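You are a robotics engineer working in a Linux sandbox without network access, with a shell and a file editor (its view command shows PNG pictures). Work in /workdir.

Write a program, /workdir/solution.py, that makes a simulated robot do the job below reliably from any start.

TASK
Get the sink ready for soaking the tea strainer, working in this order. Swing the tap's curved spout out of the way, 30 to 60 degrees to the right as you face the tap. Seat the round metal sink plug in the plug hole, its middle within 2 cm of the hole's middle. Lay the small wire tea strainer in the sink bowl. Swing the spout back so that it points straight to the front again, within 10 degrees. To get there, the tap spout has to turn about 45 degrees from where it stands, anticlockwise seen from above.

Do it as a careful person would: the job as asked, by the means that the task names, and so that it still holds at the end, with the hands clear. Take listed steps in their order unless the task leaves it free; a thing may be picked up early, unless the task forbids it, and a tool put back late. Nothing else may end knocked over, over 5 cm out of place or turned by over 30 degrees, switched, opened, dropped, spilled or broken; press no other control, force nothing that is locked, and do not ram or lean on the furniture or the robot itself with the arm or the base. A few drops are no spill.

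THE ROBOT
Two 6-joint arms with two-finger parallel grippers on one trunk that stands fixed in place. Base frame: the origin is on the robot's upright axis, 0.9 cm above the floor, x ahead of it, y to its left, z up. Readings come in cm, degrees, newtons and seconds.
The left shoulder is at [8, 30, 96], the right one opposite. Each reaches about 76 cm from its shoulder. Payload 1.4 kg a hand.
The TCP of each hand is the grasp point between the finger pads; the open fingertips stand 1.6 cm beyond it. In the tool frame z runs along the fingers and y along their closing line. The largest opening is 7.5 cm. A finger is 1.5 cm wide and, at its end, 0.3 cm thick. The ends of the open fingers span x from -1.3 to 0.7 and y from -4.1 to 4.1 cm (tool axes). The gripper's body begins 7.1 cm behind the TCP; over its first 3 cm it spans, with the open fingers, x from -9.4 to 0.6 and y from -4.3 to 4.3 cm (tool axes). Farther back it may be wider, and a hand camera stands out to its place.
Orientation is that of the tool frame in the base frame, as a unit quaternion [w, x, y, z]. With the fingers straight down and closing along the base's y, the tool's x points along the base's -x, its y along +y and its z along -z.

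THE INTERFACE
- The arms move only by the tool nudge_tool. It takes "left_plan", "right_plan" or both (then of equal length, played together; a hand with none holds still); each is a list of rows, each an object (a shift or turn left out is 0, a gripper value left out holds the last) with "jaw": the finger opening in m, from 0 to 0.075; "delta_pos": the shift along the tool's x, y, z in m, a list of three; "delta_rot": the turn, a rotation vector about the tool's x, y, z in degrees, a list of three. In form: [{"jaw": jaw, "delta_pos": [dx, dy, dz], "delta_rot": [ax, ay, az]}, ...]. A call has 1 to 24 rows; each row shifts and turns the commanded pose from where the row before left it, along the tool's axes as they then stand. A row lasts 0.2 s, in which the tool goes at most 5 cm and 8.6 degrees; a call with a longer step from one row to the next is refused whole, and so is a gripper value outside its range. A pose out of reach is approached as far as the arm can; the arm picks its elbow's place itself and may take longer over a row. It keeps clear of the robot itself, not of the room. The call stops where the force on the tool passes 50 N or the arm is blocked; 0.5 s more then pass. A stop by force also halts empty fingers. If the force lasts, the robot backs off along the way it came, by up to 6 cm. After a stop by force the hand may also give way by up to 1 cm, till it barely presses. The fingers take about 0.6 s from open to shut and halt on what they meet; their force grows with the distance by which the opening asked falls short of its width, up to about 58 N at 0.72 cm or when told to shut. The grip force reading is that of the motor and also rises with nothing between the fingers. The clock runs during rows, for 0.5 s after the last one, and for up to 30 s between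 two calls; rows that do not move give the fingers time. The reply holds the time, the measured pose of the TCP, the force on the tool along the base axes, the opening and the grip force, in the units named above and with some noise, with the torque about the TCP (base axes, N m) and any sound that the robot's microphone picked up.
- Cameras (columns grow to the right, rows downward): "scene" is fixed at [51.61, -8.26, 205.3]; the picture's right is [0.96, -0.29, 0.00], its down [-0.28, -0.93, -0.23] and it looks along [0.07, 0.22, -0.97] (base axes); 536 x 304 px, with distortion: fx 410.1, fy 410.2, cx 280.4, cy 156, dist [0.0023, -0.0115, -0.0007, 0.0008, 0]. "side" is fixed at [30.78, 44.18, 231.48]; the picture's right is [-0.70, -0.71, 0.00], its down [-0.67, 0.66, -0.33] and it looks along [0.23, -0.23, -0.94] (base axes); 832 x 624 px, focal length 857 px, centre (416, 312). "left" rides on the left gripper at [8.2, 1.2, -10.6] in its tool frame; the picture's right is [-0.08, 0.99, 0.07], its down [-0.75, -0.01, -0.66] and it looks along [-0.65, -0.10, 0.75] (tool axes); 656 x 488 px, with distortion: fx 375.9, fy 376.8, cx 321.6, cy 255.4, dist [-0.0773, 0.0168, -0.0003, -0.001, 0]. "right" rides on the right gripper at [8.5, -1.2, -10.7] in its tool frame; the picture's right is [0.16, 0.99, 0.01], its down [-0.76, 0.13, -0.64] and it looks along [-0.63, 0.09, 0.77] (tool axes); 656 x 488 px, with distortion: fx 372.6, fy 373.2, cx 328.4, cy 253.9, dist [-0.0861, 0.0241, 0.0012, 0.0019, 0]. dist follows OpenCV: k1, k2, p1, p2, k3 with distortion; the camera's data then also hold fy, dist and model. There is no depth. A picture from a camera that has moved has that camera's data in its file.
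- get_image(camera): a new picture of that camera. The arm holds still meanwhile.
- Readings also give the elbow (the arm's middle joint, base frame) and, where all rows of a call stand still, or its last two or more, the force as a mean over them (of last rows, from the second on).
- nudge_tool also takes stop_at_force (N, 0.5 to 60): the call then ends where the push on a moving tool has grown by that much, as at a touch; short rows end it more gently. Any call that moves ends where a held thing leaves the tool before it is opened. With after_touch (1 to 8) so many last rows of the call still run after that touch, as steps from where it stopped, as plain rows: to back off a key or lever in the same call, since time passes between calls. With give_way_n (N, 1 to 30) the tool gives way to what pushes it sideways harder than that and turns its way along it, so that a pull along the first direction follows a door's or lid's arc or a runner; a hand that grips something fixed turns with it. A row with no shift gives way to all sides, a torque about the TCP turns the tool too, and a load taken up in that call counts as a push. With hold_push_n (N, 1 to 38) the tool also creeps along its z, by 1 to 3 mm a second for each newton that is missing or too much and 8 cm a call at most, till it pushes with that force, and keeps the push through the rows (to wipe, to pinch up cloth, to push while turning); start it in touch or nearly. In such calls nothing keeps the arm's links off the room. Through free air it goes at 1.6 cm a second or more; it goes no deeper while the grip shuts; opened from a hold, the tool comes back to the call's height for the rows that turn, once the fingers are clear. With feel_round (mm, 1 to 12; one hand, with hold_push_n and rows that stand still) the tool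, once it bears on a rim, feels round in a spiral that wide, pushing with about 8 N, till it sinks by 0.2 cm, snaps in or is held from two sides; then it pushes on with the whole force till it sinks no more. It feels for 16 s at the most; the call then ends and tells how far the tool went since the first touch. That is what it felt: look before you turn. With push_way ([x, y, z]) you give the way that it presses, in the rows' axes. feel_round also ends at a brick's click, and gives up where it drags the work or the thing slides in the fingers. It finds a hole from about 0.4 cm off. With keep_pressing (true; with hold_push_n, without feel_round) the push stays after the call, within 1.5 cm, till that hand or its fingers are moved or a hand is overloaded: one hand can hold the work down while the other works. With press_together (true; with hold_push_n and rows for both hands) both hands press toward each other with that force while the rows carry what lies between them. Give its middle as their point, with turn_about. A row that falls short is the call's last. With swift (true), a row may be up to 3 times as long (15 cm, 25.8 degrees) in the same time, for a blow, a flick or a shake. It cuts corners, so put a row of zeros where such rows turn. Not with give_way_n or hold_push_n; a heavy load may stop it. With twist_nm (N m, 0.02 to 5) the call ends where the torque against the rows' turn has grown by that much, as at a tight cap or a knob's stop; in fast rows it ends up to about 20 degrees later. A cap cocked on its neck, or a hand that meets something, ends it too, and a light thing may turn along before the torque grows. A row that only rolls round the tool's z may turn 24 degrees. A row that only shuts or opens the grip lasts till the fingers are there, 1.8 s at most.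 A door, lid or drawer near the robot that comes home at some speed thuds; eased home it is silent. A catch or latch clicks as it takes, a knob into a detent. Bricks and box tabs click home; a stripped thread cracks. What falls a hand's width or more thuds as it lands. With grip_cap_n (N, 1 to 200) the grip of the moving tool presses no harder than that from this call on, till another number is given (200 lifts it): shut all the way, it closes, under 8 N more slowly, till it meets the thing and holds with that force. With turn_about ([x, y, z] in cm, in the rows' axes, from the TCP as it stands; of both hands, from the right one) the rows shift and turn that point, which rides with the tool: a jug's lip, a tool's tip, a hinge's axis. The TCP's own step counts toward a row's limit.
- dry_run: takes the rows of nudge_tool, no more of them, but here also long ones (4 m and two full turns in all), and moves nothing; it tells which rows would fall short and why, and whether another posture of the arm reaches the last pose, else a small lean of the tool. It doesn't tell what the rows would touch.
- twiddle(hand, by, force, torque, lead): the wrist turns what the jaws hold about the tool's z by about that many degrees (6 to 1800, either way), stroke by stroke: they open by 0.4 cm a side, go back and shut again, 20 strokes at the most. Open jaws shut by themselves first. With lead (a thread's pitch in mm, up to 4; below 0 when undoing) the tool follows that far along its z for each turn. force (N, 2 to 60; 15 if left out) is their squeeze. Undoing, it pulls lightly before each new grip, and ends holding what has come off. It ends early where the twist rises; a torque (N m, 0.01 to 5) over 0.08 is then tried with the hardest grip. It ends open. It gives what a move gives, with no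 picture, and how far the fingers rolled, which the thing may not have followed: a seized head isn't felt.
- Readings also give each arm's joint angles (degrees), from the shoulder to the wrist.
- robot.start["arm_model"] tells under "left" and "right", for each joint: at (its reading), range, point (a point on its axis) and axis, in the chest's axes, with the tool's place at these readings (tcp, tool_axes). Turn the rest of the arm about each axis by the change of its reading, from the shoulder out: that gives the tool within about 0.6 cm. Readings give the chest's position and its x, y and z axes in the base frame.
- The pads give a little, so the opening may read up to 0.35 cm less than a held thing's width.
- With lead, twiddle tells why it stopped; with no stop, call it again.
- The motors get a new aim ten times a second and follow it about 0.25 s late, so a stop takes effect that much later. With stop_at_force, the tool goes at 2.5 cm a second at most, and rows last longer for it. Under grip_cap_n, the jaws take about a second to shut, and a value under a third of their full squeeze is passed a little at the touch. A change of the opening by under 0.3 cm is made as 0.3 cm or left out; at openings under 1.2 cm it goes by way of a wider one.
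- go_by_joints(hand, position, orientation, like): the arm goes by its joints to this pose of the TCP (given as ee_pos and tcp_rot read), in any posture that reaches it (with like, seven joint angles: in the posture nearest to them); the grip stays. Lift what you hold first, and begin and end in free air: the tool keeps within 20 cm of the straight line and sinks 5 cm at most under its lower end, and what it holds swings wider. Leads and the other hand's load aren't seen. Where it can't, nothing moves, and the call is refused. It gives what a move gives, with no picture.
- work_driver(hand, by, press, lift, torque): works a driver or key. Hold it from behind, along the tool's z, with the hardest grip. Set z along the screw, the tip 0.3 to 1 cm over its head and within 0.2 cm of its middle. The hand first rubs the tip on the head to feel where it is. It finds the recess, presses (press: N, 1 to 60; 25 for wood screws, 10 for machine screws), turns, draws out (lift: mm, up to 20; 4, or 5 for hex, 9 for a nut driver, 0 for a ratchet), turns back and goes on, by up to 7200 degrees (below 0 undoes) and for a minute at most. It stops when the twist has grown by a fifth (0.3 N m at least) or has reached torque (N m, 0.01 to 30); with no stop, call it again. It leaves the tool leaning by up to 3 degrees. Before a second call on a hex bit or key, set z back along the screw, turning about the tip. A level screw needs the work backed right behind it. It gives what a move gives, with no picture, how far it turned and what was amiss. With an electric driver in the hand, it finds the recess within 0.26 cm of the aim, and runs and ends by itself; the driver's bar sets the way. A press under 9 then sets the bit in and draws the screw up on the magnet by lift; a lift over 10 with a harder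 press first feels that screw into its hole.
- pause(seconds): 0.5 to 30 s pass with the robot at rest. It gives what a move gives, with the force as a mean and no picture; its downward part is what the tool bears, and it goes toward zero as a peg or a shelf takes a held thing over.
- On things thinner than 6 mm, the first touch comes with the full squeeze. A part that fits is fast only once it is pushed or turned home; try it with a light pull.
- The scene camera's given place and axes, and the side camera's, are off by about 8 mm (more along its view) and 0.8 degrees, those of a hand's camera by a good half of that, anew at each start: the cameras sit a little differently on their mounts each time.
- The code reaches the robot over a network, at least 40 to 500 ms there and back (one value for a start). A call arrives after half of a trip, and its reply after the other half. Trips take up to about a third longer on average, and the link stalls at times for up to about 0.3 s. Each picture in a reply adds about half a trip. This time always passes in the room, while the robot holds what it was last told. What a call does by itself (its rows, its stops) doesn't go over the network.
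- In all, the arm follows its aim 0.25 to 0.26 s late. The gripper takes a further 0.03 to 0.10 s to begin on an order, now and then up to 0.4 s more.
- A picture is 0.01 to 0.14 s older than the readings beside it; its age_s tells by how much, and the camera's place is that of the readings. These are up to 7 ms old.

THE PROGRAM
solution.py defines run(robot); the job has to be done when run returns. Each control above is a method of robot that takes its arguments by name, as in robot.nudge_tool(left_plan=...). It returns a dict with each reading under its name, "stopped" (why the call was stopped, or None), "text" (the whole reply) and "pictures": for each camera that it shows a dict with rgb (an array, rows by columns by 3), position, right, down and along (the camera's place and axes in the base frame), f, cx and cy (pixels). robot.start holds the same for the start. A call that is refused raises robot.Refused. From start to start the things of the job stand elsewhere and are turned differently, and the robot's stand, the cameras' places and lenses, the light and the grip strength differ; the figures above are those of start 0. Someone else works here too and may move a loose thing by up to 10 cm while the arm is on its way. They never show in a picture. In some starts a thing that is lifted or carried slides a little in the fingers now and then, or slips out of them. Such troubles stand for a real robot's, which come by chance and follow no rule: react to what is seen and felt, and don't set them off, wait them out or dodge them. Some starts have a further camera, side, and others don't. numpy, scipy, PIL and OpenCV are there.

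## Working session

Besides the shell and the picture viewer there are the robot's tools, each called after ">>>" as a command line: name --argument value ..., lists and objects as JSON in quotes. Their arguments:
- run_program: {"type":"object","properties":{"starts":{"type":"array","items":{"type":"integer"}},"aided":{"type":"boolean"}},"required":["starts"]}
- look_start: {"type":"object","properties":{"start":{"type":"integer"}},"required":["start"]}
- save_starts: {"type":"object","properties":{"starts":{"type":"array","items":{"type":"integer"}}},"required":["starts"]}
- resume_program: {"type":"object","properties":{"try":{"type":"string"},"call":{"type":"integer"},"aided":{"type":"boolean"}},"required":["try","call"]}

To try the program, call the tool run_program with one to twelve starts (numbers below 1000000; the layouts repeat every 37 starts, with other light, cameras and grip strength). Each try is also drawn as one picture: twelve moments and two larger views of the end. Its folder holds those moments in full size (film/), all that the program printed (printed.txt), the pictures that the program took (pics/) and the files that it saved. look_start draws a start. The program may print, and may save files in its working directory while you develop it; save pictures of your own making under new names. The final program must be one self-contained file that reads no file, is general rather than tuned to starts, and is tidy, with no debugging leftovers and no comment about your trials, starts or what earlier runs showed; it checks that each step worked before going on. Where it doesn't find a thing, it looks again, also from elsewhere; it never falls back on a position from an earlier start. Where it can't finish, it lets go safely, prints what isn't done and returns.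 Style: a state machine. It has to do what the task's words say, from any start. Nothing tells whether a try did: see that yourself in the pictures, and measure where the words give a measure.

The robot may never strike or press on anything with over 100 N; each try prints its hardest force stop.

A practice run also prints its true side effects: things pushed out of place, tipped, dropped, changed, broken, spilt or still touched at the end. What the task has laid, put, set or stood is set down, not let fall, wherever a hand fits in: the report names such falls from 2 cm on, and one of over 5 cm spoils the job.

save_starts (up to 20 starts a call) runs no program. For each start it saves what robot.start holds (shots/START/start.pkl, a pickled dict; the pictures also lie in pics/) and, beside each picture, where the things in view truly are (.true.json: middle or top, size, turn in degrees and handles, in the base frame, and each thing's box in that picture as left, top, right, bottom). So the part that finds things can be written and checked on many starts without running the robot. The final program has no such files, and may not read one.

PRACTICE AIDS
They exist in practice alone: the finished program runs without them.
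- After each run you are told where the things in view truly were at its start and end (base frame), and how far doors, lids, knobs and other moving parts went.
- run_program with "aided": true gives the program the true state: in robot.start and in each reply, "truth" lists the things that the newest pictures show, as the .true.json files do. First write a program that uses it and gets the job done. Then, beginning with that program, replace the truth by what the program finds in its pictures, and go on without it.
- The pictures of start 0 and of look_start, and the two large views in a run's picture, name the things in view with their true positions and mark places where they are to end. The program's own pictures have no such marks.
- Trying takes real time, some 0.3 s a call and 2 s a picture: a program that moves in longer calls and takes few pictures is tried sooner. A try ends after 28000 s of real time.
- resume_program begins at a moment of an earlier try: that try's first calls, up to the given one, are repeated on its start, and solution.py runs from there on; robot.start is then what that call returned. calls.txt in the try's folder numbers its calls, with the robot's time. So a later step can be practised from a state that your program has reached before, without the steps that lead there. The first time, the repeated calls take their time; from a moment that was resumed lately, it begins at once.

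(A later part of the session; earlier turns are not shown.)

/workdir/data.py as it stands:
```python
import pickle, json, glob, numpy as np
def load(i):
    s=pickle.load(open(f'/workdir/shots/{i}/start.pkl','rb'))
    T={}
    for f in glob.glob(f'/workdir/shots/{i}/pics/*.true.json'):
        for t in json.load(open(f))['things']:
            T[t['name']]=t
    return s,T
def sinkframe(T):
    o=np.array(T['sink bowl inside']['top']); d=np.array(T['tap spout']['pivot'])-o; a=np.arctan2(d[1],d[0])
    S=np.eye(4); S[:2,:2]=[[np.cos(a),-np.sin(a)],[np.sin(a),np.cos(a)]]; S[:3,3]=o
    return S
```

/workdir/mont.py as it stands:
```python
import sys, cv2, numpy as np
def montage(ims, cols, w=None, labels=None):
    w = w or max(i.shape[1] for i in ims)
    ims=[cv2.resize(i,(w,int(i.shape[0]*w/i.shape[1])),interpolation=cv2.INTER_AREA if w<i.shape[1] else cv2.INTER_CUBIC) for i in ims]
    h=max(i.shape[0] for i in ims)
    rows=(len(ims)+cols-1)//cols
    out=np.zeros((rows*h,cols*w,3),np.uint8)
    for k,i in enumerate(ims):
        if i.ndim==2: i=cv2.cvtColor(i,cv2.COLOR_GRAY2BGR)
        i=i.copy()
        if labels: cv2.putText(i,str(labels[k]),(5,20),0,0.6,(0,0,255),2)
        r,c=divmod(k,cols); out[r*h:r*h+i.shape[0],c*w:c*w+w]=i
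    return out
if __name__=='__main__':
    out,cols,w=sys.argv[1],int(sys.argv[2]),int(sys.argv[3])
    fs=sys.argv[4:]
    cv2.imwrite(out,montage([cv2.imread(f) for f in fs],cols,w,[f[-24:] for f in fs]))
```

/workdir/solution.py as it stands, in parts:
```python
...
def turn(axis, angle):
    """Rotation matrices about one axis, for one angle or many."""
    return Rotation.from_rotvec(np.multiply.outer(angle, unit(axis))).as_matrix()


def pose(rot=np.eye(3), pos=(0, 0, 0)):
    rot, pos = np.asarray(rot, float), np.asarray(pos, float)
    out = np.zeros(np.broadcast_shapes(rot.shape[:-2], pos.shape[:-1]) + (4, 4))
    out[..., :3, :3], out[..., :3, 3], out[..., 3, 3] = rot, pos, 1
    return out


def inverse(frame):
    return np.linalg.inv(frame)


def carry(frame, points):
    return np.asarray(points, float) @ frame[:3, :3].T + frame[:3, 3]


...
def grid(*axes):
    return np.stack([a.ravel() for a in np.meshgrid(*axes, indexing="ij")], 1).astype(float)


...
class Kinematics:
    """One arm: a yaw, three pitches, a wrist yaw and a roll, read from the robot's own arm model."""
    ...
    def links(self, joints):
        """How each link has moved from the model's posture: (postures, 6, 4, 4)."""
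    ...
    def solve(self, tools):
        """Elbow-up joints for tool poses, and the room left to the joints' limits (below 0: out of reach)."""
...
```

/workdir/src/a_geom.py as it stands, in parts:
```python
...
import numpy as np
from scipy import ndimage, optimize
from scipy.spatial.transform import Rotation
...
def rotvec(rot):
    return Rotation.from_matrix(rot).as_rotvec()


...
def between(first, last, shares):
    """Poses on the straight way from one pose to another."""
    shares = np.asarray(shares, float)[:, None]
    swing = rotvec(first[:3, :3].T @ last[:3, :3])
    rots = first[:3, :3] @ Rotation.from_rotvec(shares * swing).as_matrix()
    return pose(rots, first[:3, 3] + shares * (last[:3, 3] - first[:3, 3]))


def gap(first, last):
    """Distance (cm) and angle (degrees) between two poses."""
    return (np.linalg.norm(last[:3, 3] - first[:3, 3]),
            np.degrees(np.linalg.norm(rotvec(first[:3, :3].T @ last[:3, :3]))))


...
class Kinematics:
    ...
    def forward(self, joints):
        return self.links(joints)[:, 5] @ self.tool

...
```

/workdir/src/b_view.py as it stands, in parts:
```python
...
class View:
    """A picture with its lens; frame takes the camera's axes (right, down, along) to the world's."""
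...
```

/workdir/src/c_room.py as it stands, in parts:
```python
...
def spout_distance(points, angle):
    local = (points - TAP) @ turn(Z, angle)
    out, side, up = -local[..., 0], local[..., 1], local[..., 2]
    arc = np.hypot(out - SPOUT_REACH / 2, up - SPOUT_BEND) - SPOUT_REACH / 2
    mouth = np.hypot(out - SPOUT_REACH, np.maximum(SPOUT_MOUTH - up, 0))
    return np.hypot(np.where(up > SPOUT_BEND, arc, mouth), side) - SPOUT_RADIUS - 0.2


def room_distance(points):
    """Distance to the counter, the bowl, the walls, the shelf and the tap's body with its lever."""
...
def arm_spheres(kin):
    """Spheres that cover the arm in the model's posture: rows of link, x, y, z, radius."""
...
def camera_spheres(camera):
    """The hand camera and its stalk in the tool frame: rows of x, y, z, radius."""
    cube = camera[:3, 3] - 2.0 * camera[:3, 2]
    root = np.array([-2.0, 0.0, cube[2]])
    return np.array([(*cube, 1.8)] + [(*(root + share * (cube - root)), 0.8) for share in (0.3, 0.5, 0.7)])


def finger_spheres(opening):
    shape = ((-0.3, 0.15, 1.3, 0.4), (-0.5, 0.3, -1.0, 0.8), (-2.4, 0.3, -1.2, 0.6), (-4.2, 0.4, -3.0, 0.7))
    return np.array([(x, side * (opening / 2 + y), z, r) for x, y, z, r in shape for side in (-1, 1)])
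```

View /workdir/tmp/m.png

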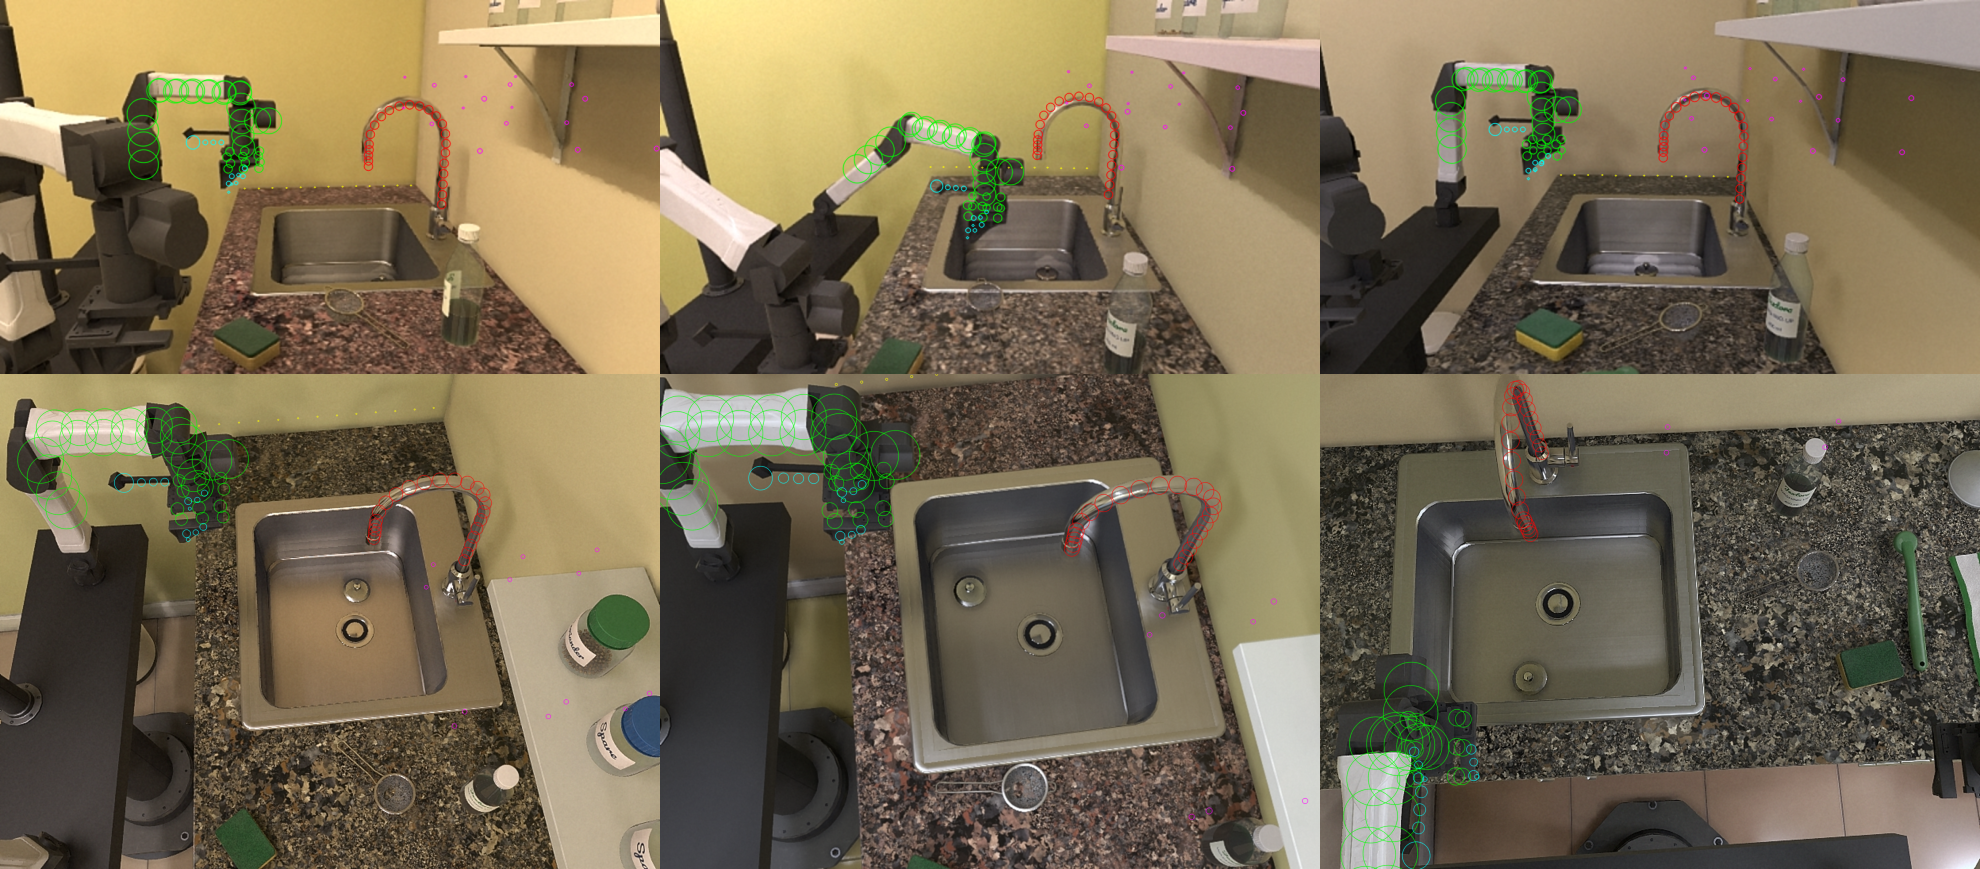

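```bash
cd /workdir; ls src; sed -i 's/FRONT, BACK, LEFT_WALL = -31.5, 30.5, 52.0/FRONT, BACK, LEFT_WALL = -31.5, 30.5, 42.5/; s/cube = camera\[:3, 3\] - 1.3 \* camera\[:3, 2\]/cube = camera[:3, 3] - 2.0 * camera[:3, 2]/; s/(20, -80, 70), (12, 60, 16)/(20, -80, 76), (12, 60, 16)/' src/c_room.py
python3 - <<'E'
exec(''.join(open(f'src/{f}.py').read() for f in ('a_geom','b_view','c_room')))
from data import *
np.set_printoptions(precision=1,suppress=True,linewidth=200)
DOWN=np.diag([-1.,1,-1])
G=grid(np.arange(0,91,4),np.arange(-60,61,10),np.arange(-110,111,10)); r=np.radians(G)
RR=turn(Y,-r[:,0])@DOWN@turn(X,r[:,1])@turn(Z,r[:,2])
def test(K,cam,S,p,ang):
    d=p-K.foot; P=pose(turn(Z,np.arctan2(d[1],d[0]))@RR,p)
    q,room=K.solve(P); ok=room>np.radians(3)
    if not ok.any(): return np.zeros((0,3)),np.zeros(0),np.zeros((0,6))
    sp=arm_spheres(K); c=camera_spheres(cam); sp=np.r_[sp,np.c_[np.full(len(c),5),carry(K.tool,c[:,:3]),c[:,3]]]
    L=inverse(S)@K.links(q[ok]); L=L[:,sp[:,0].astype(int)]
    pts=np.einsum('nsij,sj->nsi',L[...,:3,:3],sp[:,1:4])+L[...,:3,3]
    cl=(np.minimum(room_distance(pts),spout_distance(pts,ang))-sp[:,4]).min(1)
    return G[ok],cl,np.degrees(q[ok])
for i in range(37):
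    s,T=load(i); S=sinkframe(T)
    h='right' if i in(3,24) else 'left'
    K=Kinematics(s['arm_model'][h],np.array(s['chest position'])); cam=inverse(K.tool)@View(s['pictures'][h]).frame
    out=f'{i:2d} '
    for n,p in (('plug',T['plug']['handles'][0]),('hole',carry(S,[3,0,2.3]))):
        p=np.array(p); g,cl,q=test(K,cam,S,p,np.radians(45))
        out+=f'{n} d={np.linalg.norm((p-K.foot)[:2]):.0f} n={(cl>0.5).sum():4d} '
        if len(cl):
            k=np.argmax(np.minimum(cl,1.5)-0.002*np.abs(g).sum(1)); out+=f'{g[k]} cl={cl[k]:.1f} elb={q[k,2]:.0f} | '
    p=np.array(T['tea strainer']['centre'])
    out+=' str dL %.0f dR %.0f'%(np.hypot(p[0]-6,p[1]-30),np.hypot(p[0]-6,p[1]+30))
    print(out)
E
```

```text
a_geom.py
b_view.py
c_room.py
x1.py
x_common.py
 0 plug d=67 n= 446 [44.  0.  0.] cl=2.6 elb=21 | hole d=60 n=1217 [28.  0.  0.] cl=5.4 elb=40 |  str dL 70 dR 63
 1 plug d=44 n=  53 [ 0. 10. 60.] cl=1.5 elb=74 | hole d=60 n=1128 [28.  0.  0.] cl=5.4 elb=36 |  str dL 79 dR 54
 2 plug d=68 n= 272 [48.  0. 10.] cl=1.6 elb=23 | hole d=65 n= 553 [40.  0.  0.] cl=3.6 elb=33 |  str dL 73 dR 63
 3 plug d=74 n=   0 [64.  0. 80.] cl=-1.4 elb=24 | hole d=63 n= 872 [36.  0.  0.] cl=4.8 elb=38 |  str dL 106 dR 50
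 4 plug d=68 n= 390 [48.  0.  0.] cl=1.6 elb=34 | hole d=63 n= 862 [32.  0.  0.] cl=3.1 elb=18 |  str dL 71 dR 67
 5 plug d=55 n=1201 [16.  0.  0.] cl=3.9 elb=36 | hole d=54 n=1936 [12.  0.  0.] cl=4.0 elb=30 |  str dL 46 dR 84
 6 plug d=60 n= 921 [28.  0.  0.] cl=3.2 elb=38 | hole d=63 n= 802 [36.  0.  0.] cl=4.6 elb=40 |  str dL 78 dR 54
 7 plug d=58 n=1351 [24.  0.  0.] cl=5.5 elb=35 | hole d=57 n=1541 [20.  0.  0.] cl=5.7 elb=34 |  str dL 67 dR 86
 8 plug d=46 n= 131 [  0. -10.  60.] cl=2.5 elb=63 | hole d=61 n=1070 [28.  0.  0.] cl=4.1 elb=26 |  str dL 65 dR 51
 9 plug d=70 n= 224 [52.  0. 30.] cl=1.9 elb=28 | hole d=61 n=1024 [32.  0.  0.] cl=4.7 elb=38 |  str dL 70 dR 57
10 plug d=67 n= 446 [48.  0.  0.] cl=1.7 elb=37 | hole d=60 n=1182 [28.  0.  0.] cl=5.5 elb=35 |  str dL 75 dR 53
11 plug d=59 n=1039 [24.  0.  0.] cl=5.3 elb=32 | hole d=59 n=1274 [28.  0.  0.] cl=5.5 elb=43 |  str dL 80 dR 58
12 plug d=50 n= 400 [  0.   0. -50.] cl=1.6 elb=19 | hole d=60 n=1086 [28.  0.  0.] cl=4.9 elb=29 |  str dL 67 dR 61
13 plug d=61 n= 710 [28.  0.  0.] cl=2.9 elb=17 | hole d=61 n=1110 [28.  0.  0.] cl=4.0 elb=22 |  str dL 78 dR 60
14 plug d=64 n= 634 [40.  0.  0.] cl=3.7 elb=39 | hole d=64 n= 676 [36.  0.  0.] cl=3.6 elb=20 |  str dL 67 dR 53
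15 plug d=47 n=  26 [  0. -50. -70.] cl=1.5 elb=51 | hole d=62 n= 913 [32.  0.  0.] cl=5.1 elb=32 |  str dL 79 dR 59
16 plug d=56 n= 950 [20.  0. 20.] cl=2.1 elb=40 | hole d=62 n= 910 [32.  0.  0.] cl=4.5 elb=25 |  str dL 76 dR 56
17 plug d=59 n= 177 [ 28. -20.  10.] cl=2.0 elb=28 | hole d=59 n=1329 [24.  0.  0.] cl=4.7 elb=26 |  str dL 74 dR 56
18 plug d=58 n= 372 [20.  0. 30.] cl=1.8 elb=16 | hole d=64 n= 655 [40.  0.  0.] cl=3.7 elb=41 |  str dL 78 dR 56
19 plug d=48 n=1434 [0. 0. 0.] cl=2.7 elb=35 | hole d=55 n=1839 [16.  0.  0.] cl=5.0 elb=34 |  str dL 66 dR 90
20 plug d=60 n=1210 [28.  0.  0.] cl=5.4 elb=33 | hole d=60 n=1204 [28.  0.  0.] cl=5.4 elb=37 |  str dL 58 dR 72
21 plug d=59 n=1127 [24.  0.  0.] cl=3.4 elb=18 | hole d=61 n=1063 [28.  0.  0.] cl=4.8 elb=27 |  str dL 70 dR 51
22 plug d=48 n= 405 [ 0.  0. 40.] cl=2.6 elb=47 | hole d=58 n=1379 [24.  0.  0.] cl=5.6 elb=35 |  str dL 72 dR 62
23 plug d=53 n=1949 [12.  0.  0.] cl=5.2 elb=37 | hole d=55 n=1805 [16.  0.  0.] cl=5.1 elb=34 |  str dL 68 dR 94
24 plug d=62 n= 301 [32.  0.  0.] cl=2.3 elb=28 | hole d=65 n= 662 [40.  0.  0.] cl=3.5 elb=37 |  str dL 110 dR 57
25 plug d=58 n= 538 [24.  0.  0.] cl=1.9 elb=38 | hole d=58 n=1392 [24.  0.  0.] cl=5.6 elb=34 |  str dL 76 dR 63
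26 plug d=52 n= 224 [ 12. -30.   0.] cl=2.3 elb=32 | hole d=59 n=1329 [24.  0.  0.] cl=5.5 elb=32 |  str dL 69 dR 53
27 plug d=65 n= 595 [40.  0.  0.] cl=3.3 elb=36 | hole d=60 n=1065 [28.  0.  0.] cl=5.3 elb=29 |  str dL 68 dR 58
28 plug d=70 n= 237 [52.  0. 20.] cl=1.6 elb=26 | hole d=64 n= 748 [36.  0.  0.] cl=4.7 elb=30 |  str dL 72 dR 59
29 plug d=55 n=1361 [16.  0.  0.] cl=2.9 elb=27 | hole d=60 n=1126 [28.  0.  0.] cl=5.1 elb=30 |  str dL 76 dR 59
30 plug d=59 n=1101 [24.  0.  0.] cl=3.4 elb=27 | hole d=62 n= 885 [32.  0.  0.] cl=2.6 elb=17 |  str dL 79 dR 60
31 plug d=62 n= 378 [32.  0.  0.] cl=3.8 elb=25 | hole d=62 n= 927 [32.  0.  0.] cl=5.1 elb=31 |  str dL 70 dR 51
32 plug d=57 n= 964 [20.  0.  0.] cl=3.8 elb=27 | hole d=61 n=1055 [32.  0.  0.] cl=5.2 elb=42 |  str dL 83 dR 60
33 plug d=55 n= 482 [ 16. -20. -10.] cl=1.7 elb=29 | hole d=60 n=1166 [28.  0.  0.] cl=4.6 elb=38 |  str dL 67 dR 62
34 plug d=62 n= 147 [ 32. -10.  20.] cl=1.7 elb=23 | hole d=67 n= 311 [44.  0.  0.] cl=2.3 elb=17 |  str dL 72 dR 44
35 plug d=49 n=  41 [  8. -50. -40.] cl=2.2 elb=32 | hole d=59 n=1174 [28.  0.  0.] cl=4.8 elb=40 |  str dL 65 dR 67
36 plug d=54 n= 536 [12.  0.  0.] cl=2.1 elb=20 | hole d=59 n=1284 [24.  0.  0.] cl=3.5 elb=19 |  str dL 77 dR 59
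```

```bash
cd /workdir; cat > src/d_arm.py <<'E'


# ---------------------------------------------------------------- moving

class Setback(Exception):
    """A step did not work out and may be tried again."""


class World:
    """What is known of the room: the sink's frame, the spout's angle and spheres round loose things."""

    def __init__(self):
        self.sink = None
        self.spout = 0.0
        self.loose = {}

    def distance(self, points, ignore=()):
        distance = room_distance(points)
        if "spout" not in ignore:
            distance = np.minimum(distance, spout_distance(points, self.spout))
        for name, spheres in self.loose.items():
            if name not in ignore:
                for sphere in spheres:
                    distance = np.minimum(distance, np.linalg.norm(points - sphere[:3], axis=-1) - sphere[3])
        return distance


class Arm:
    """One arm. All poses are in the sink frame."""

    def __init__(self, robot, side, world):
        self.robot, self.side, self.world = robot, side, world
        self.kin = Kinematics(robot.start["arm_model"][side], np.array(robot.start["chest position"]))
        self.read(robot.start)
        self.commanded = self.measured
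        self.jaw = self.opening
        self.camera = inverse(self.measured) @ View(robot.start["pictures"][side]).frame
        self.body = arm_spheres(self.kin)
        self.error = np.eye(4)
        self.random = np.random.default_rng(0)

    def read(self, reply):
        w, x, y, z = reply[self.side + "_tcp_rot"]
        self.measured = pose(Rotation.from_quat([x, y, z, w]).as_matrix(), reply[self.side + "_ee_pos"])
        self.joints = np.radians(reply[self.side + "_joint angles"])[Kinematics.USED]
        self.opening = reply[self.side + "_width"]
        self.force = np.array(reply[self.side + "_ft_force"])
        self.reply = reply

    @property
    def tool(self):
        return inverse(self.world.sink) @ self.measured @ self.error

    def in_base(self, tools):
        return self.world.sink @ tools @ inverse(self.error)

    def solve(self, tools):
        return self.kin.solve(self.in_base(tools))

    def spheres(self, joints, fingers=True):
        hand = camera_spheres(self.camera)
        if fingers:
            hand = np.r_[hand, finger_spheres(self.opening)]
        rows = np.r_[self.body, np.c_[np.full(len(hand), 5), carry(self.kin.tool, hand[:, :3]), hand[:, 3]]]
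        links = (inverse(self.world.sink) @ self.kin.links(joints))[:, :, :3]
        points = np.empty((len(links), len(rows), 3))
        for link in range(1, 6):
            on = rows[:, 0] == link
            points[:, on] = (links[:, link] @ np.c_[rows[on, 1:4], np.ones(on.sum())].T).transpose(0, 2, 1)
        return points, rows[:, 4]

    def clearance(self, joints, ignore=(), fingers=True):
        points, radii = self.spheres(joints, fingers)
        return (self.world.distance(points, ignore) - radii).min(1)

    def route(self, goal, margin=2.5, ignore=()):
        """Postures that lead from here to the goal through free air."""
        ends = np.array([self.joints, goal])
        end_tools = self.kin.forward(ends)
        end_room = self.clearance(ends, ignore)

        def free(joints):
            away = np.linalg.norm(self.kin.forward(joints)[:, None, :3, 3] - end_tools[:, :3, 3], axis=2)
            return self.clearance(joints, ignore) >= np.minimum(margin, (end_room - 0.3 + 0.15 * away).min(1))

        near = np.repeat(end_tools, 500, 0)
        swings = Rotation.from_rotvec(self.random.normal(0, 0.35, (len(near), 3))).as_matrix()
        shifts = self.random.uniform((-14, -10, 0), (8, 10, 26), (len(near), 3))
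        vias, room = self.kin.solve(pose(swings @ near[:, :3, :3], near[:, :3, 3] + shifts))
        vias = self.random.permutation(vias[room > 0.08])
        nodes = np.r_[ends, vias[free(vias)][:120]]
        cost = np.linalg.norm((nodes[:, None] - nodes) * [5, 4, 3, 2, 2, 1], axis=2) + 0.3
        for _ in range(2500):
            total, before = csgraph.dijkstra(cost, indices=1, return_predecessors=True)
            if not np.isfinite(total[0]):
                break
            way, node = [], 0
            while node != 1:
                step = before[node]
                count = int(np.abs(nodes[step] - nodes[node]).max() / 0.025) + 2
                leg = np.linspace(nodes[node], nodes[step], count)
                if not free(leg).all():
                    cost[node, step] = cost[step, node] = np.inf
                    break
                way.append(leg[1:])
                node = step
            else:
                return np.concatenate(way)
        raise Setback(f"no free way for the {self.side} arm")

    def play(self, aims, jaw=None, rest=1, **options):
        """Runs the tool through poses of the base frame; tells whether it got through unstopped."""
        rows, last = [], self.commanded
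        for aim in list(aims) + [aims[-1]] * rest:
            far, angle = gap(last, aim)
            count = max(1, int(np.ceil(max(far / 4.5, angle / 8))))
            for step in between(last, aim, np.arange(1, count + 1) / count):
                delta = inverse(last) @ step
                rows.append(({"delta_pos": (delta[:3, 3] / 100).tolist(),
                              "delta_rot": np.degrees(rotvec(delta[:3, :3])).tolist()}, step))
                last = step
        if jaw is not None:
            self.jaw = jaw
            rows[0][0]["jaw"] = jaw / 100
        for first in range(0, len(rows), 24):
            plan, steps = zip(*rows[first:first + 24])
            reply = self.robot.nudge_tool(**{self.side + "_plan": list(plan)}, **options)
            self.read(reply)
            self.commanded = steps[-1]
            if reply["stopped"] or "commanded pose is now" in reply["text"]:
                self.commanded = self.measured
                return False
        return True

    def line(self, goal, pace=2.0, **options):
        goal = self.in_base(goal)
        far, angle = gap(self.commanded, goal)
        count = max(1, int(np.ceil(max(far / pace, angle / (2.5 * pace)))))
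        return self.play(between(self.commanded, goal, np.arange(1, count + 1) / count), **options)

    def travel(self, goal, pace=3.5, margin=2.5, ignore=(), **options):
        joints, room = self.solve(goal)
        if room[0] < 0:
            raise Setback(f"the {self.side} arm does not reach")
        way = self.kin.forward(self.route(joints[0], margin, ignore))
        aims, last = [], self.commanded
        for step, following in zip(way[:-1], way[1:]):
            far, angle = gap(last, following)
            if far > pace or angle > 2.2 * pace:
                aims.append(step)
                last = step
        return self.play(aims + [way[-1]], **options)

    def attitudes(self, point, pitches, sides=(0,), rolls=(0,)):
        """Tool rotations for work at a point: pitched out from straight down, leaned sideways, rolled."""
        ahead = point - carry(inverse(self.world.sink), self.kin.foot)
        pitch, side, roll = np.radians(grid(pitches, sides, rolls)).T
        heading = turn(Z, np.arctan2(ahead[1], ahead[0]))
        return heading @ turn(Y, -pitch) @ np.diag([-1.0, 1, -1]) @ turn(X, side) @ turn(Z, roll)
E
sed -i 's/^from scipy import ndimage, optimize/from scipy import ndimage, optimize\nfrom scipy.sparse import csgraph/' src/a_geom.py
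cat > src/x_common.py <<'E'

import pickle
np.set_printoptions(precision=2,suppress=True,linewidth=200)
class Exp:
    def __init__(s,robot):
        s.r=robot; s.log=[]; s.T={}; s.tr(robot.start)
        o=np.array(s.T['sink bowl inside']['top']); d=np.array(s.T['tap spout']['pivot'])-o
        s.w=World(); s.w.sink=s.S=pose(turn(Z,np.arctan2(d[1],d[0])),o)
        s.L=Arm(robot,'left',s.w); s.R=Arm(robot,'right',s.w)
    def tr(s,rep):
        for x in rep.get('truth') or []: s.T[x['name']]=x
    def loc(s,p): return carry(inverse(s.S),p)
    def at(s,a,p,tilt,side=0,roll=0,ignore=()):
        p=np.array(p,float); ts=np.arange(-10,110,2); P=pose(a.attitudes(p,ts,[side],[roll]),p)
        q,room=a.solve(P); ok=(room>0.06)&(q[:,2]>0.3); ok&=a.clearance(q,ignore,False)>0.8
        assert ok.any(),p
        k=np.argmin(np.where(ok,abs(ts-tilt),1e3)); print('  tilt',ts[k],end=' '); return P[k]
    def say(s,a,t=''):
        print(t,a.side[0],a.tool[:3,3],'err',a.measured[:3,3]-a.commanded[:3,3],'dq',np.degrees(a.joints-a.kin.solve(a.commanded)[0][0]),'F',a.force,'w',a.opening,a.reply[a.side+'_finger_force'],a.reply['stopped'],a.reply['time'],[l for l in a.reply['text'].split('\n') if not l.startswith(('left','right','time','chest'))])
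    def go(s,a,*args,ignore=(),**kw):
        a.travel(s.at(a,*args,ignore=ignore),ignore=ignore,**kw); s.say(a,'go')
    def pic(s,c,tag=''):
        rep=s.r.get_image(camera=c); s.tr(rep); a=s.R if c=='right' else s.L
        s.log.append(dict(cam=c,tag=tag,pic=rep['pictures'][c],tool=a.measured,q=a.joints,w=a.opening,T=dict(s.T),S=s.S))
    def save(s):
        pickle.dump(s.log,open('log.pkl','wb'))
def run(robot):
    e=Exp(robot)
    try: main(e)
    finally: e.save()
E
cat > src/x1.py <<'E'

def main(e):
    L,R=e.L,e.R
    e.go(L,(-18,5,27),5); e.pic('left','over')
    e.go(L,(-18,5,27),5,jaw=0,rest=4); e.pic('left','over shut')
    e.go(L,(-24,8,40),25,jaw=7.5); e.pic('left','over')
    e.go(L,(-15,5,40),50); e.pic('left','spout')
    e.go(L,(-5,2,40),65); e.pic('left','spout')
    e.go(L,(-10,8,22),15); e.pic('left','over')
    p=e.loc(e.T['plug']['handles'][0])
    e.go(L,p+[-7,0,13],25); e.pic('left','plug')
    e.go(L,p+[-3,0,6],35); e.pic('left','plug')
    e.go(L,p+[-1,0,2.5],35,jaw=4); e.pic('left','plug'); e.pic('side')
    e.go(L,p+[-6,0,1.5],42,jaw=7.5); e.pic('left','plug')
    e.go(L,(-1,0,4),35); e.pic('left','hole')
    e.go(L,(-24,8,35),25)
    p=e.loc(e.T['tea strainer']['centre'])
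    e.go(R,p+[-20,0,18],10); e.pic('right','str')
    e.go(R,p+[-12,0,12],20); e.pic('right','str')
    e.go(R,p+[-4,0,7],32); e.pic('right','str')
    e.go(R,p+[-2,0,6],32,0,70); e.pic('right','str')
    e.go(R,p+[2,-3,6],32,0,-50); e.pic('right','str')
    e.go(R,p+[0,-3,5],55,0,0); e.pic('right','str')
E
cat src/{a_geom,b_view,c_room,d_arm,x_common,x1}.py > solution.py
```

```text
(no output)
```

>>> run_program --starts '[13]' --aided true

```text
start 13: the program ran to its end; ended at 44 s after 36 calls; force stops 0; side effects: none; picture: runs/004_start13/film.png
truly, at the start (base frame, cm): tap spout middle [78.2, 17.9, 118.0], turned to 0.0 degrees (shut 0.0, open 60.0); plug middle [66.9, 28.4, 75.1], turned -140.0 degrees; kitchen sink plug hole top [65.5, 17.5, 73.8], turned -88.0 degrees; tea strainer middle [64.9, -20.5, 93.1], turned -49.0 degrees; sink bowl inside top [62.5, 17.4, 73.8], turned -88.0 degrees; sponge middle [41.7, -30.0, 92.4]; dish brush middle [55.9, -47.8, 92.7], turned 18.0 degrees; dish cloth middle [54.6, -70.8, 90.8], its own corners [[37.6, -56.5, 90.8], [40.3, -86.7, 90.9], [70.6, -84.5, 90.8], [67.9, -54.4, 90.8]], 100% lying open; top sink unit drawer middle [57.8, -60.7, 78.4], slid to 0.0 (shut 0.0, open 47.5)
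truly, at the end (base frame, cm): tap spout middle [78.2, 17.9, 118.0], turned to 0.0 degrees (shut 0.0, open 60.0); plug middle [66.9, 28.4, 75.1], turned -140.0 degrees; kitchen sink plug hole top [65.5, 17.5, 73.8], turned -88.0 degrees; tea strainer middle [57.6, -23.5, 93.1], turned -52.0 degrees; sink bowl inside top [62.5, 17.4, 73.8], turned -88.0 degrees; washing-up liquid bottle middle [82.9, -25.1, 100.6], turned -49.0 degrees; bottle cap middle [82.9, -25.1, 110.1], turned -49.0 degrees; sponge middle [41.7, -30.0, 92.4]; tap lever middle [86.2, 12.1, 97.9], turned to 0.0 degrees (shut 0.0, open 40.0)
truly, parts that move: tap spout turns from 0 (shut) to 60 (open) degrees: 0 at the start, 0 to 0 on the way, 0 at the end; top sink unit drawer slides from 0 (shut) to 475 (open) mm: 0 at the start, 0 to 0 on the way, 0 at the end; tap lever turns from 0 (shut) to 40 (open) degrees: 0 at the start, 0 to 0 on the way, 0 at the end; left sink unit sink cupboard door turns from 0 (shut) to 94 (open) degrees: 0 at the start, 0 to 0 on the way, 0 at the end
.35 -0.2  -0.11] F [-5.8  1.3 -3.2] w 7.5 0.0 None 2.0 []
  tilt 8 go l [-18.14   5.05  27.18] err [-0.15  0.05  0.18] dq [-0.1  -0.26 -0.04  0.25 -0.2  -0.11] F [-2.3  1.2 -0.9] w 0.0 42.4 None 4.4 []
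  tilt 28 go l [-23.71   7.94  39.92] err [ 0.28 -0.05 -0.08] dq [-0.08  0.42 -0.13 -0.43 -0.2  -0.12] F [ 1.2 -1.3  1. ] w 7.48 0.0 None 6.5 []
  tilt 50 go l [-14.92   5.29  39.72] err [ 0.07  0.29 -0.29] dq [-0.54  0.37  0.07  0.22 -0.4  -0.21] F [3.8 0.4 3.1] w 7.48 0.1 None 8.4 []
  tilt 64 go l [-5.3   2.23 39.98] err [-0.31  0.22 -0.03] dq [-0.32 -0.56  0.55  0.38 -0.3  -0.01] F [-7.5  2.  -4.1] w 7.48 0.2 None 10.2 []
  tilt 14 go l [-10.01   8.02  22.34] err [-0.02  0.03  0.34] dq [-0.06 -0.43 -0.04  0.03 -0.2  -0.21] F [-7.  -0.3 -2.2] w 7.48 0.0 None 12.7 []
  tilt 24 go l [-2.38 10.72 15.88] err [-0.11 -0.15  0.68] dq [ 0.17 -1.27  0.82 -0.29 -0.1  -0.11] F [-1.7 -0.4  1.4] w 7.48 0.0 None 14.6 []
  tilt 34 go l [ 2.06 10.7   9.11] err [ 0.33 -0.15  0.91] dq [ 0.12 -0.7  -0.15 -0.29  0.1   0.39] F [-2.4 -0.4  0.5] w 7.48 0.1 None 16.5 []
  tilt 34 go l [ 3.94 10.75  5.31] err [ 0.21 -0.11  0.61] dq [ 0.03 -0.48 -0.17  0.01  0.    0.19] F [-7.1 -0.4  2.6] w 3.99 0.1 None 17.9 []
  tilt 30 go l [-1.65 10.91  2.71] err [-0.38  0.04 -0.99] dq [-0.07  1.25 -0.39  0.4  -0.1  -0.01] F [ 6.2  0.5 -1.6] w 7.48 0.1 None 19.6 []
  tilt 34 go l [-0.57  0.05  5.14] err [0.42 0.06 1.14] dq [-0.24 -1.14  0.1  -0.3  -0.4  -0.61] F [-1.5  0.4  1.9] w 7.48 0.0 None 22.1 []
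  tilt 24 go l [-23.84   7.85  34.85] err [ 0.16 -0.14 -0.15] dq [ 0.02 -0.04  0.46 -0.76 -0.3   0.38] F [ 3.4 -0.6  2.4] w 7.48 0.1 None 26.4 []
  tilt 28 go r [-18.95 -38.2   37.43] err [-0.22 -0.25  0.13] dq [-0.29 -0.74  0.63 -0.15 -0.1  -0.5 ] F [-3.6 -1.6 -3.9] w 7.5 0.1 None 29.6 []
  tilt 26 go r [-10.73 -37.79  31.63] err [-0.01  0.17  0.33] dq [ 0.17 -0.86  0.91 -0.81 -0.1  -0.3 ] F [-6.4 -1.2 -4.7] w 7.5 0.1 None 31.5 []
  tilt 34 go r [ -2.99 -37.82  26.79] err [-0.27  0.13  0.49] dq [ 0.2  -0.6  -0.14  0.49 -0.   -0.2 ] F [-6.1 -0.1 -1. ] w 7.5 0.0 None 33.4 []
  tilt 32 go r [ -0.8  -37.7   24.38] err [-0.09  0.25 -0.92] dq [ 0.39  0.74  0.52 -0.19  0.39 -0.21] F [8.5 0.9 2.9] w 7.5 0.1 None 36.4 []
  tilt 42 go r [  3.24 -41.11  25.05] err [-0.04 -0.16 -0.25] dq [-0.23 -0.47  1.43 -0.97 -0.16  0.26] F [12.3  1.9  2.1] w 7.5 0.0 None 40.7 []
  tilt 54 go r [  1.31 -40.68  23.62] err [ 0.02  0.28 -0.69] dq [ 0.41  1.09 -0.89  0.85  0.4  -0.4 ] F [6.7 1.4 1.3] w 7.5 0.0 None 43.4 []
```

```bash
cd /workdir; cat > showlog.py <<'E'
import sys,pickle,cv2,glob
from mont import montage
d=sorted(glob.glob('runs/*'+sys.argv[1]))[-1]; L=pickle.load(open(d+'/log.pkl','rb'))
idx=eval(sys.argv[2]) if len(sys.argv)>2 else range(len(L))
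idx=[i for i in idx if i<len(L)]
cols=int(sys.argv[3]) if len(sys.argv)>3 else 3
cv2.imwrite('tmp/m.png',montage([L[i]['pic']['rgb'][:,:,::-1] for i in idx],cols,min(656,1968//cols),[f"{i} {L[i]['tag']}" for i in idx])); print(d,len(L))
E
python3 showlog.py start13 "range(12)"
```

```text
runs/004_start13 18
```

View /workdir/tmp/m.png

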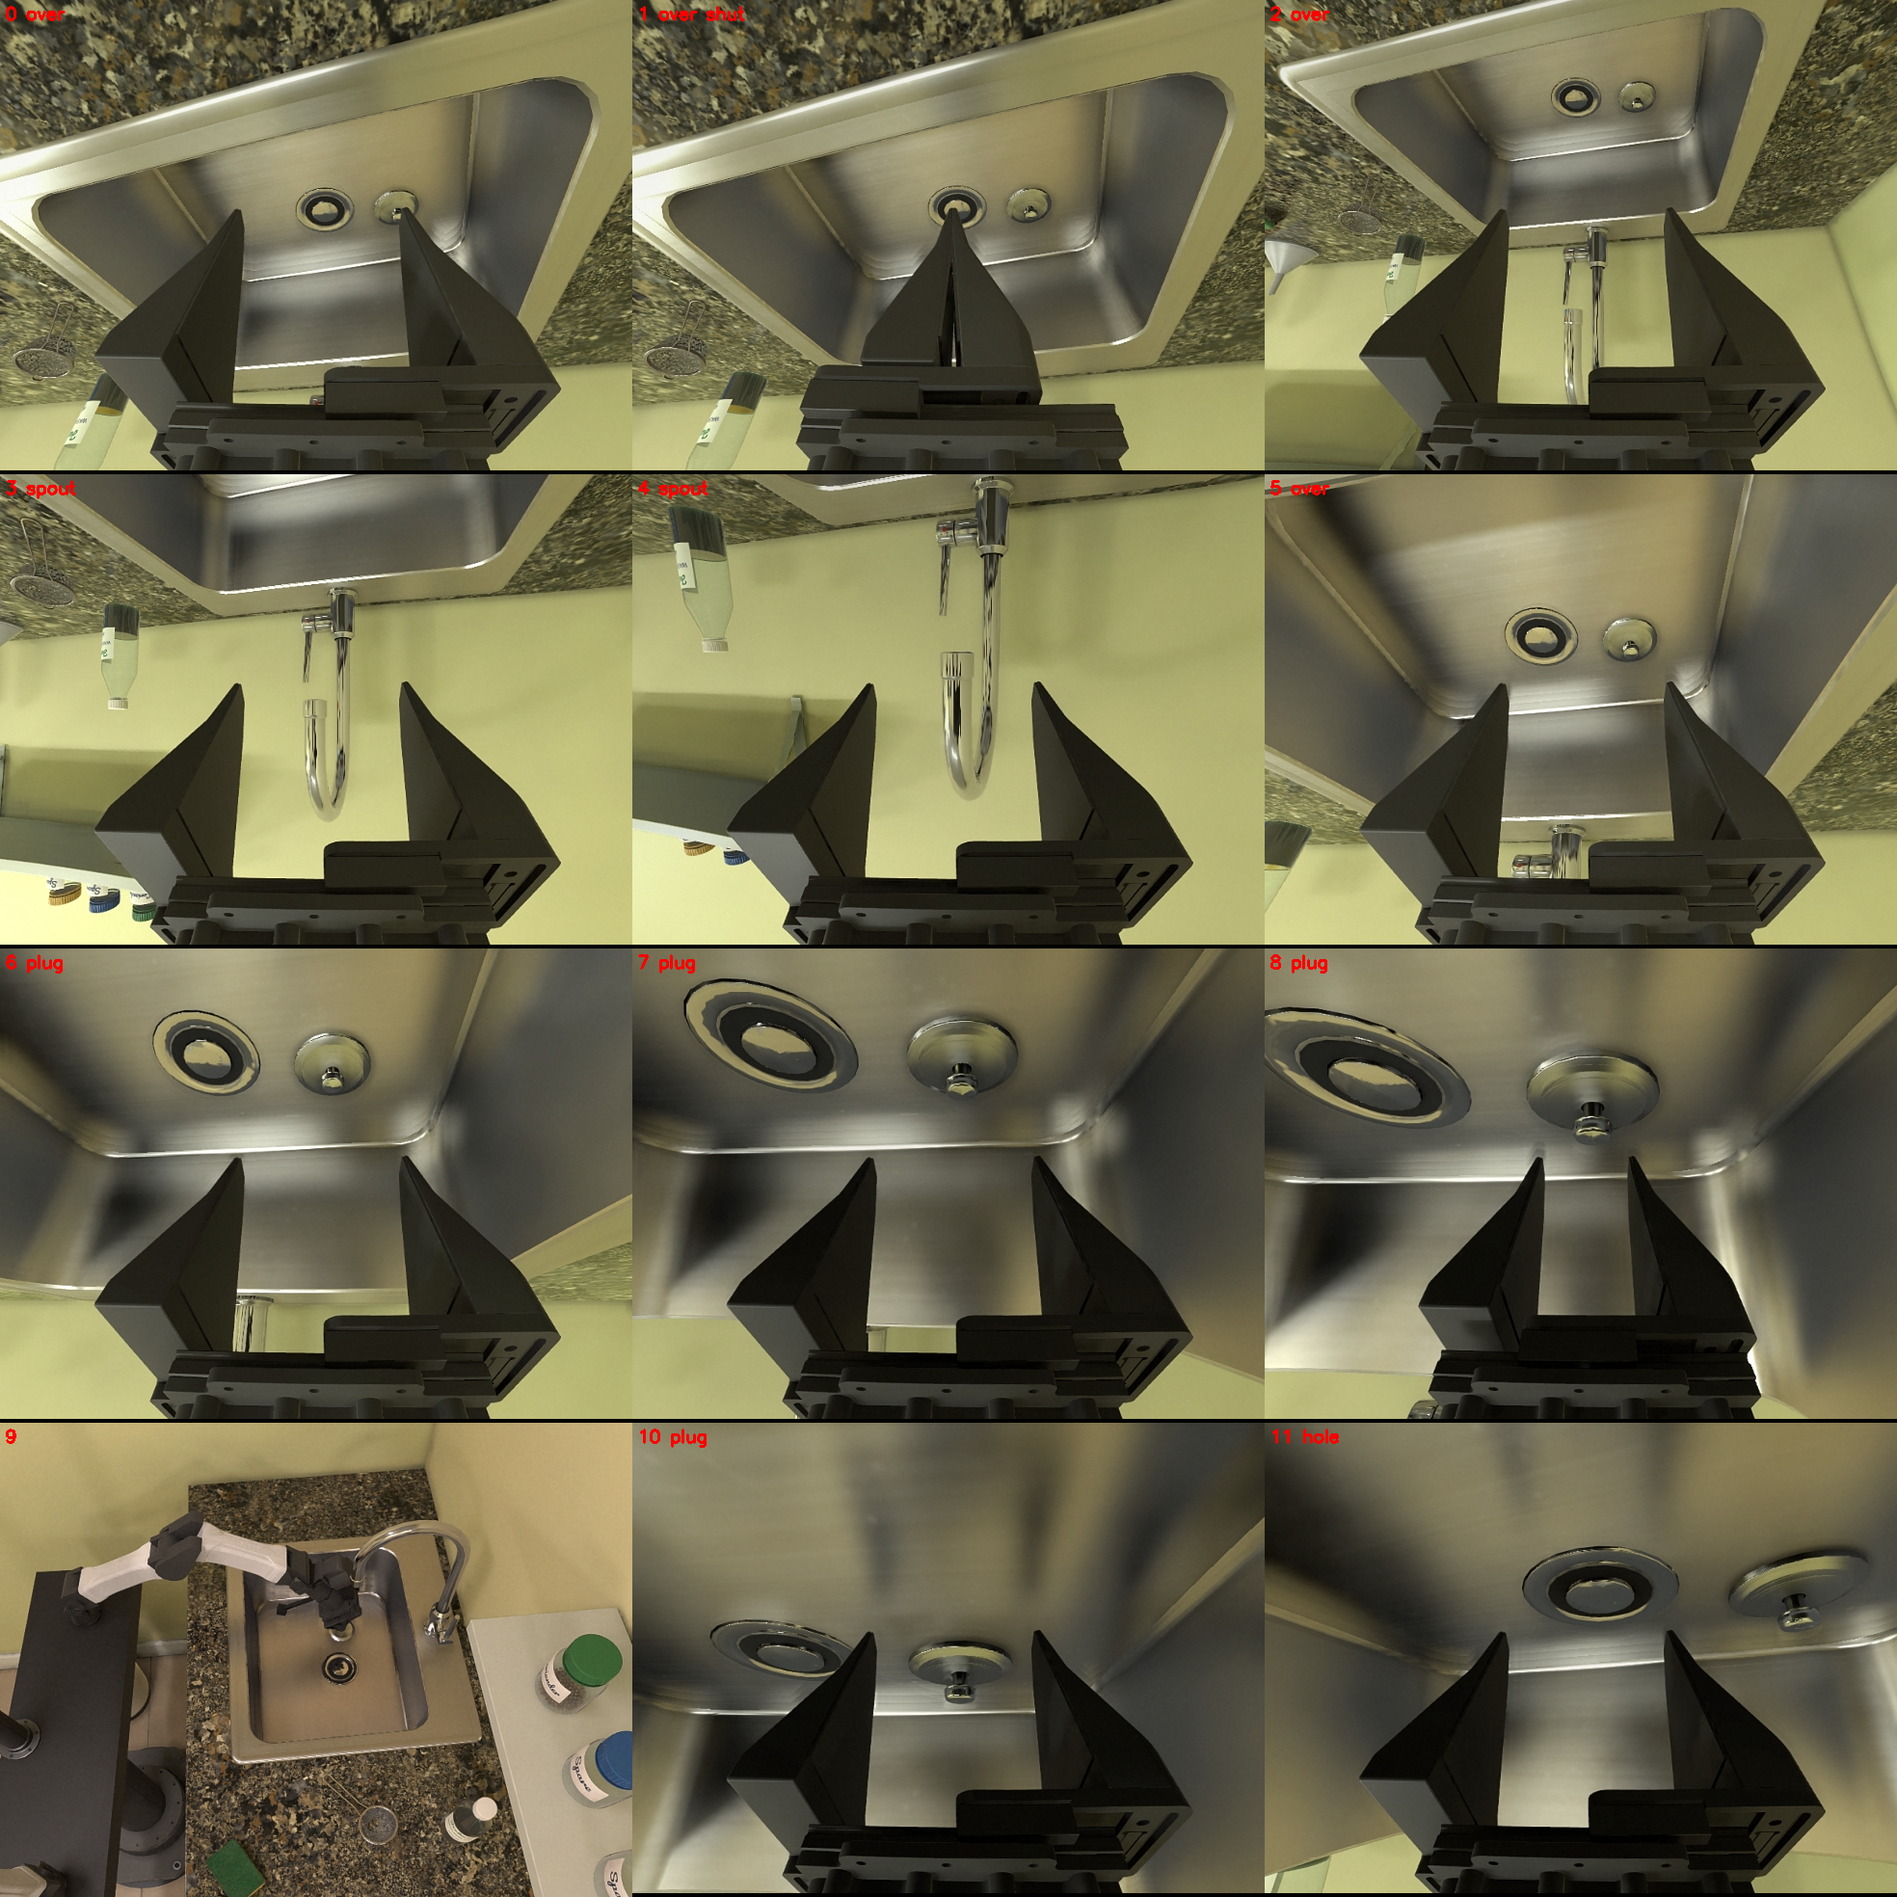

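```bash
cd /workdir; python3 showlog.py start13 "range(12,18)"; python3 - <<'E'
import pickle
for l in pickle.load(open('/workdir/runs/004_start13/log.pkl','rb'))[11:]: print(l['T']['tea strainer']['centre'],l['T']['tea strainer']['yaw'])
E
```

```text
runs/004_start13 18
[64.9, -20.5, 93.1] -49.0
[64.9, -20.5, 93.1] -49.0
[64.9, -20.5, 93.1] -49.0
[57.4, -23.5, 93.1] -52.0
[57.4, -23.5, 93.1] -52.0
[57.6, -23.5, 93.1] -52.0
[57.6, -23.5, 93.1] -52.0
```

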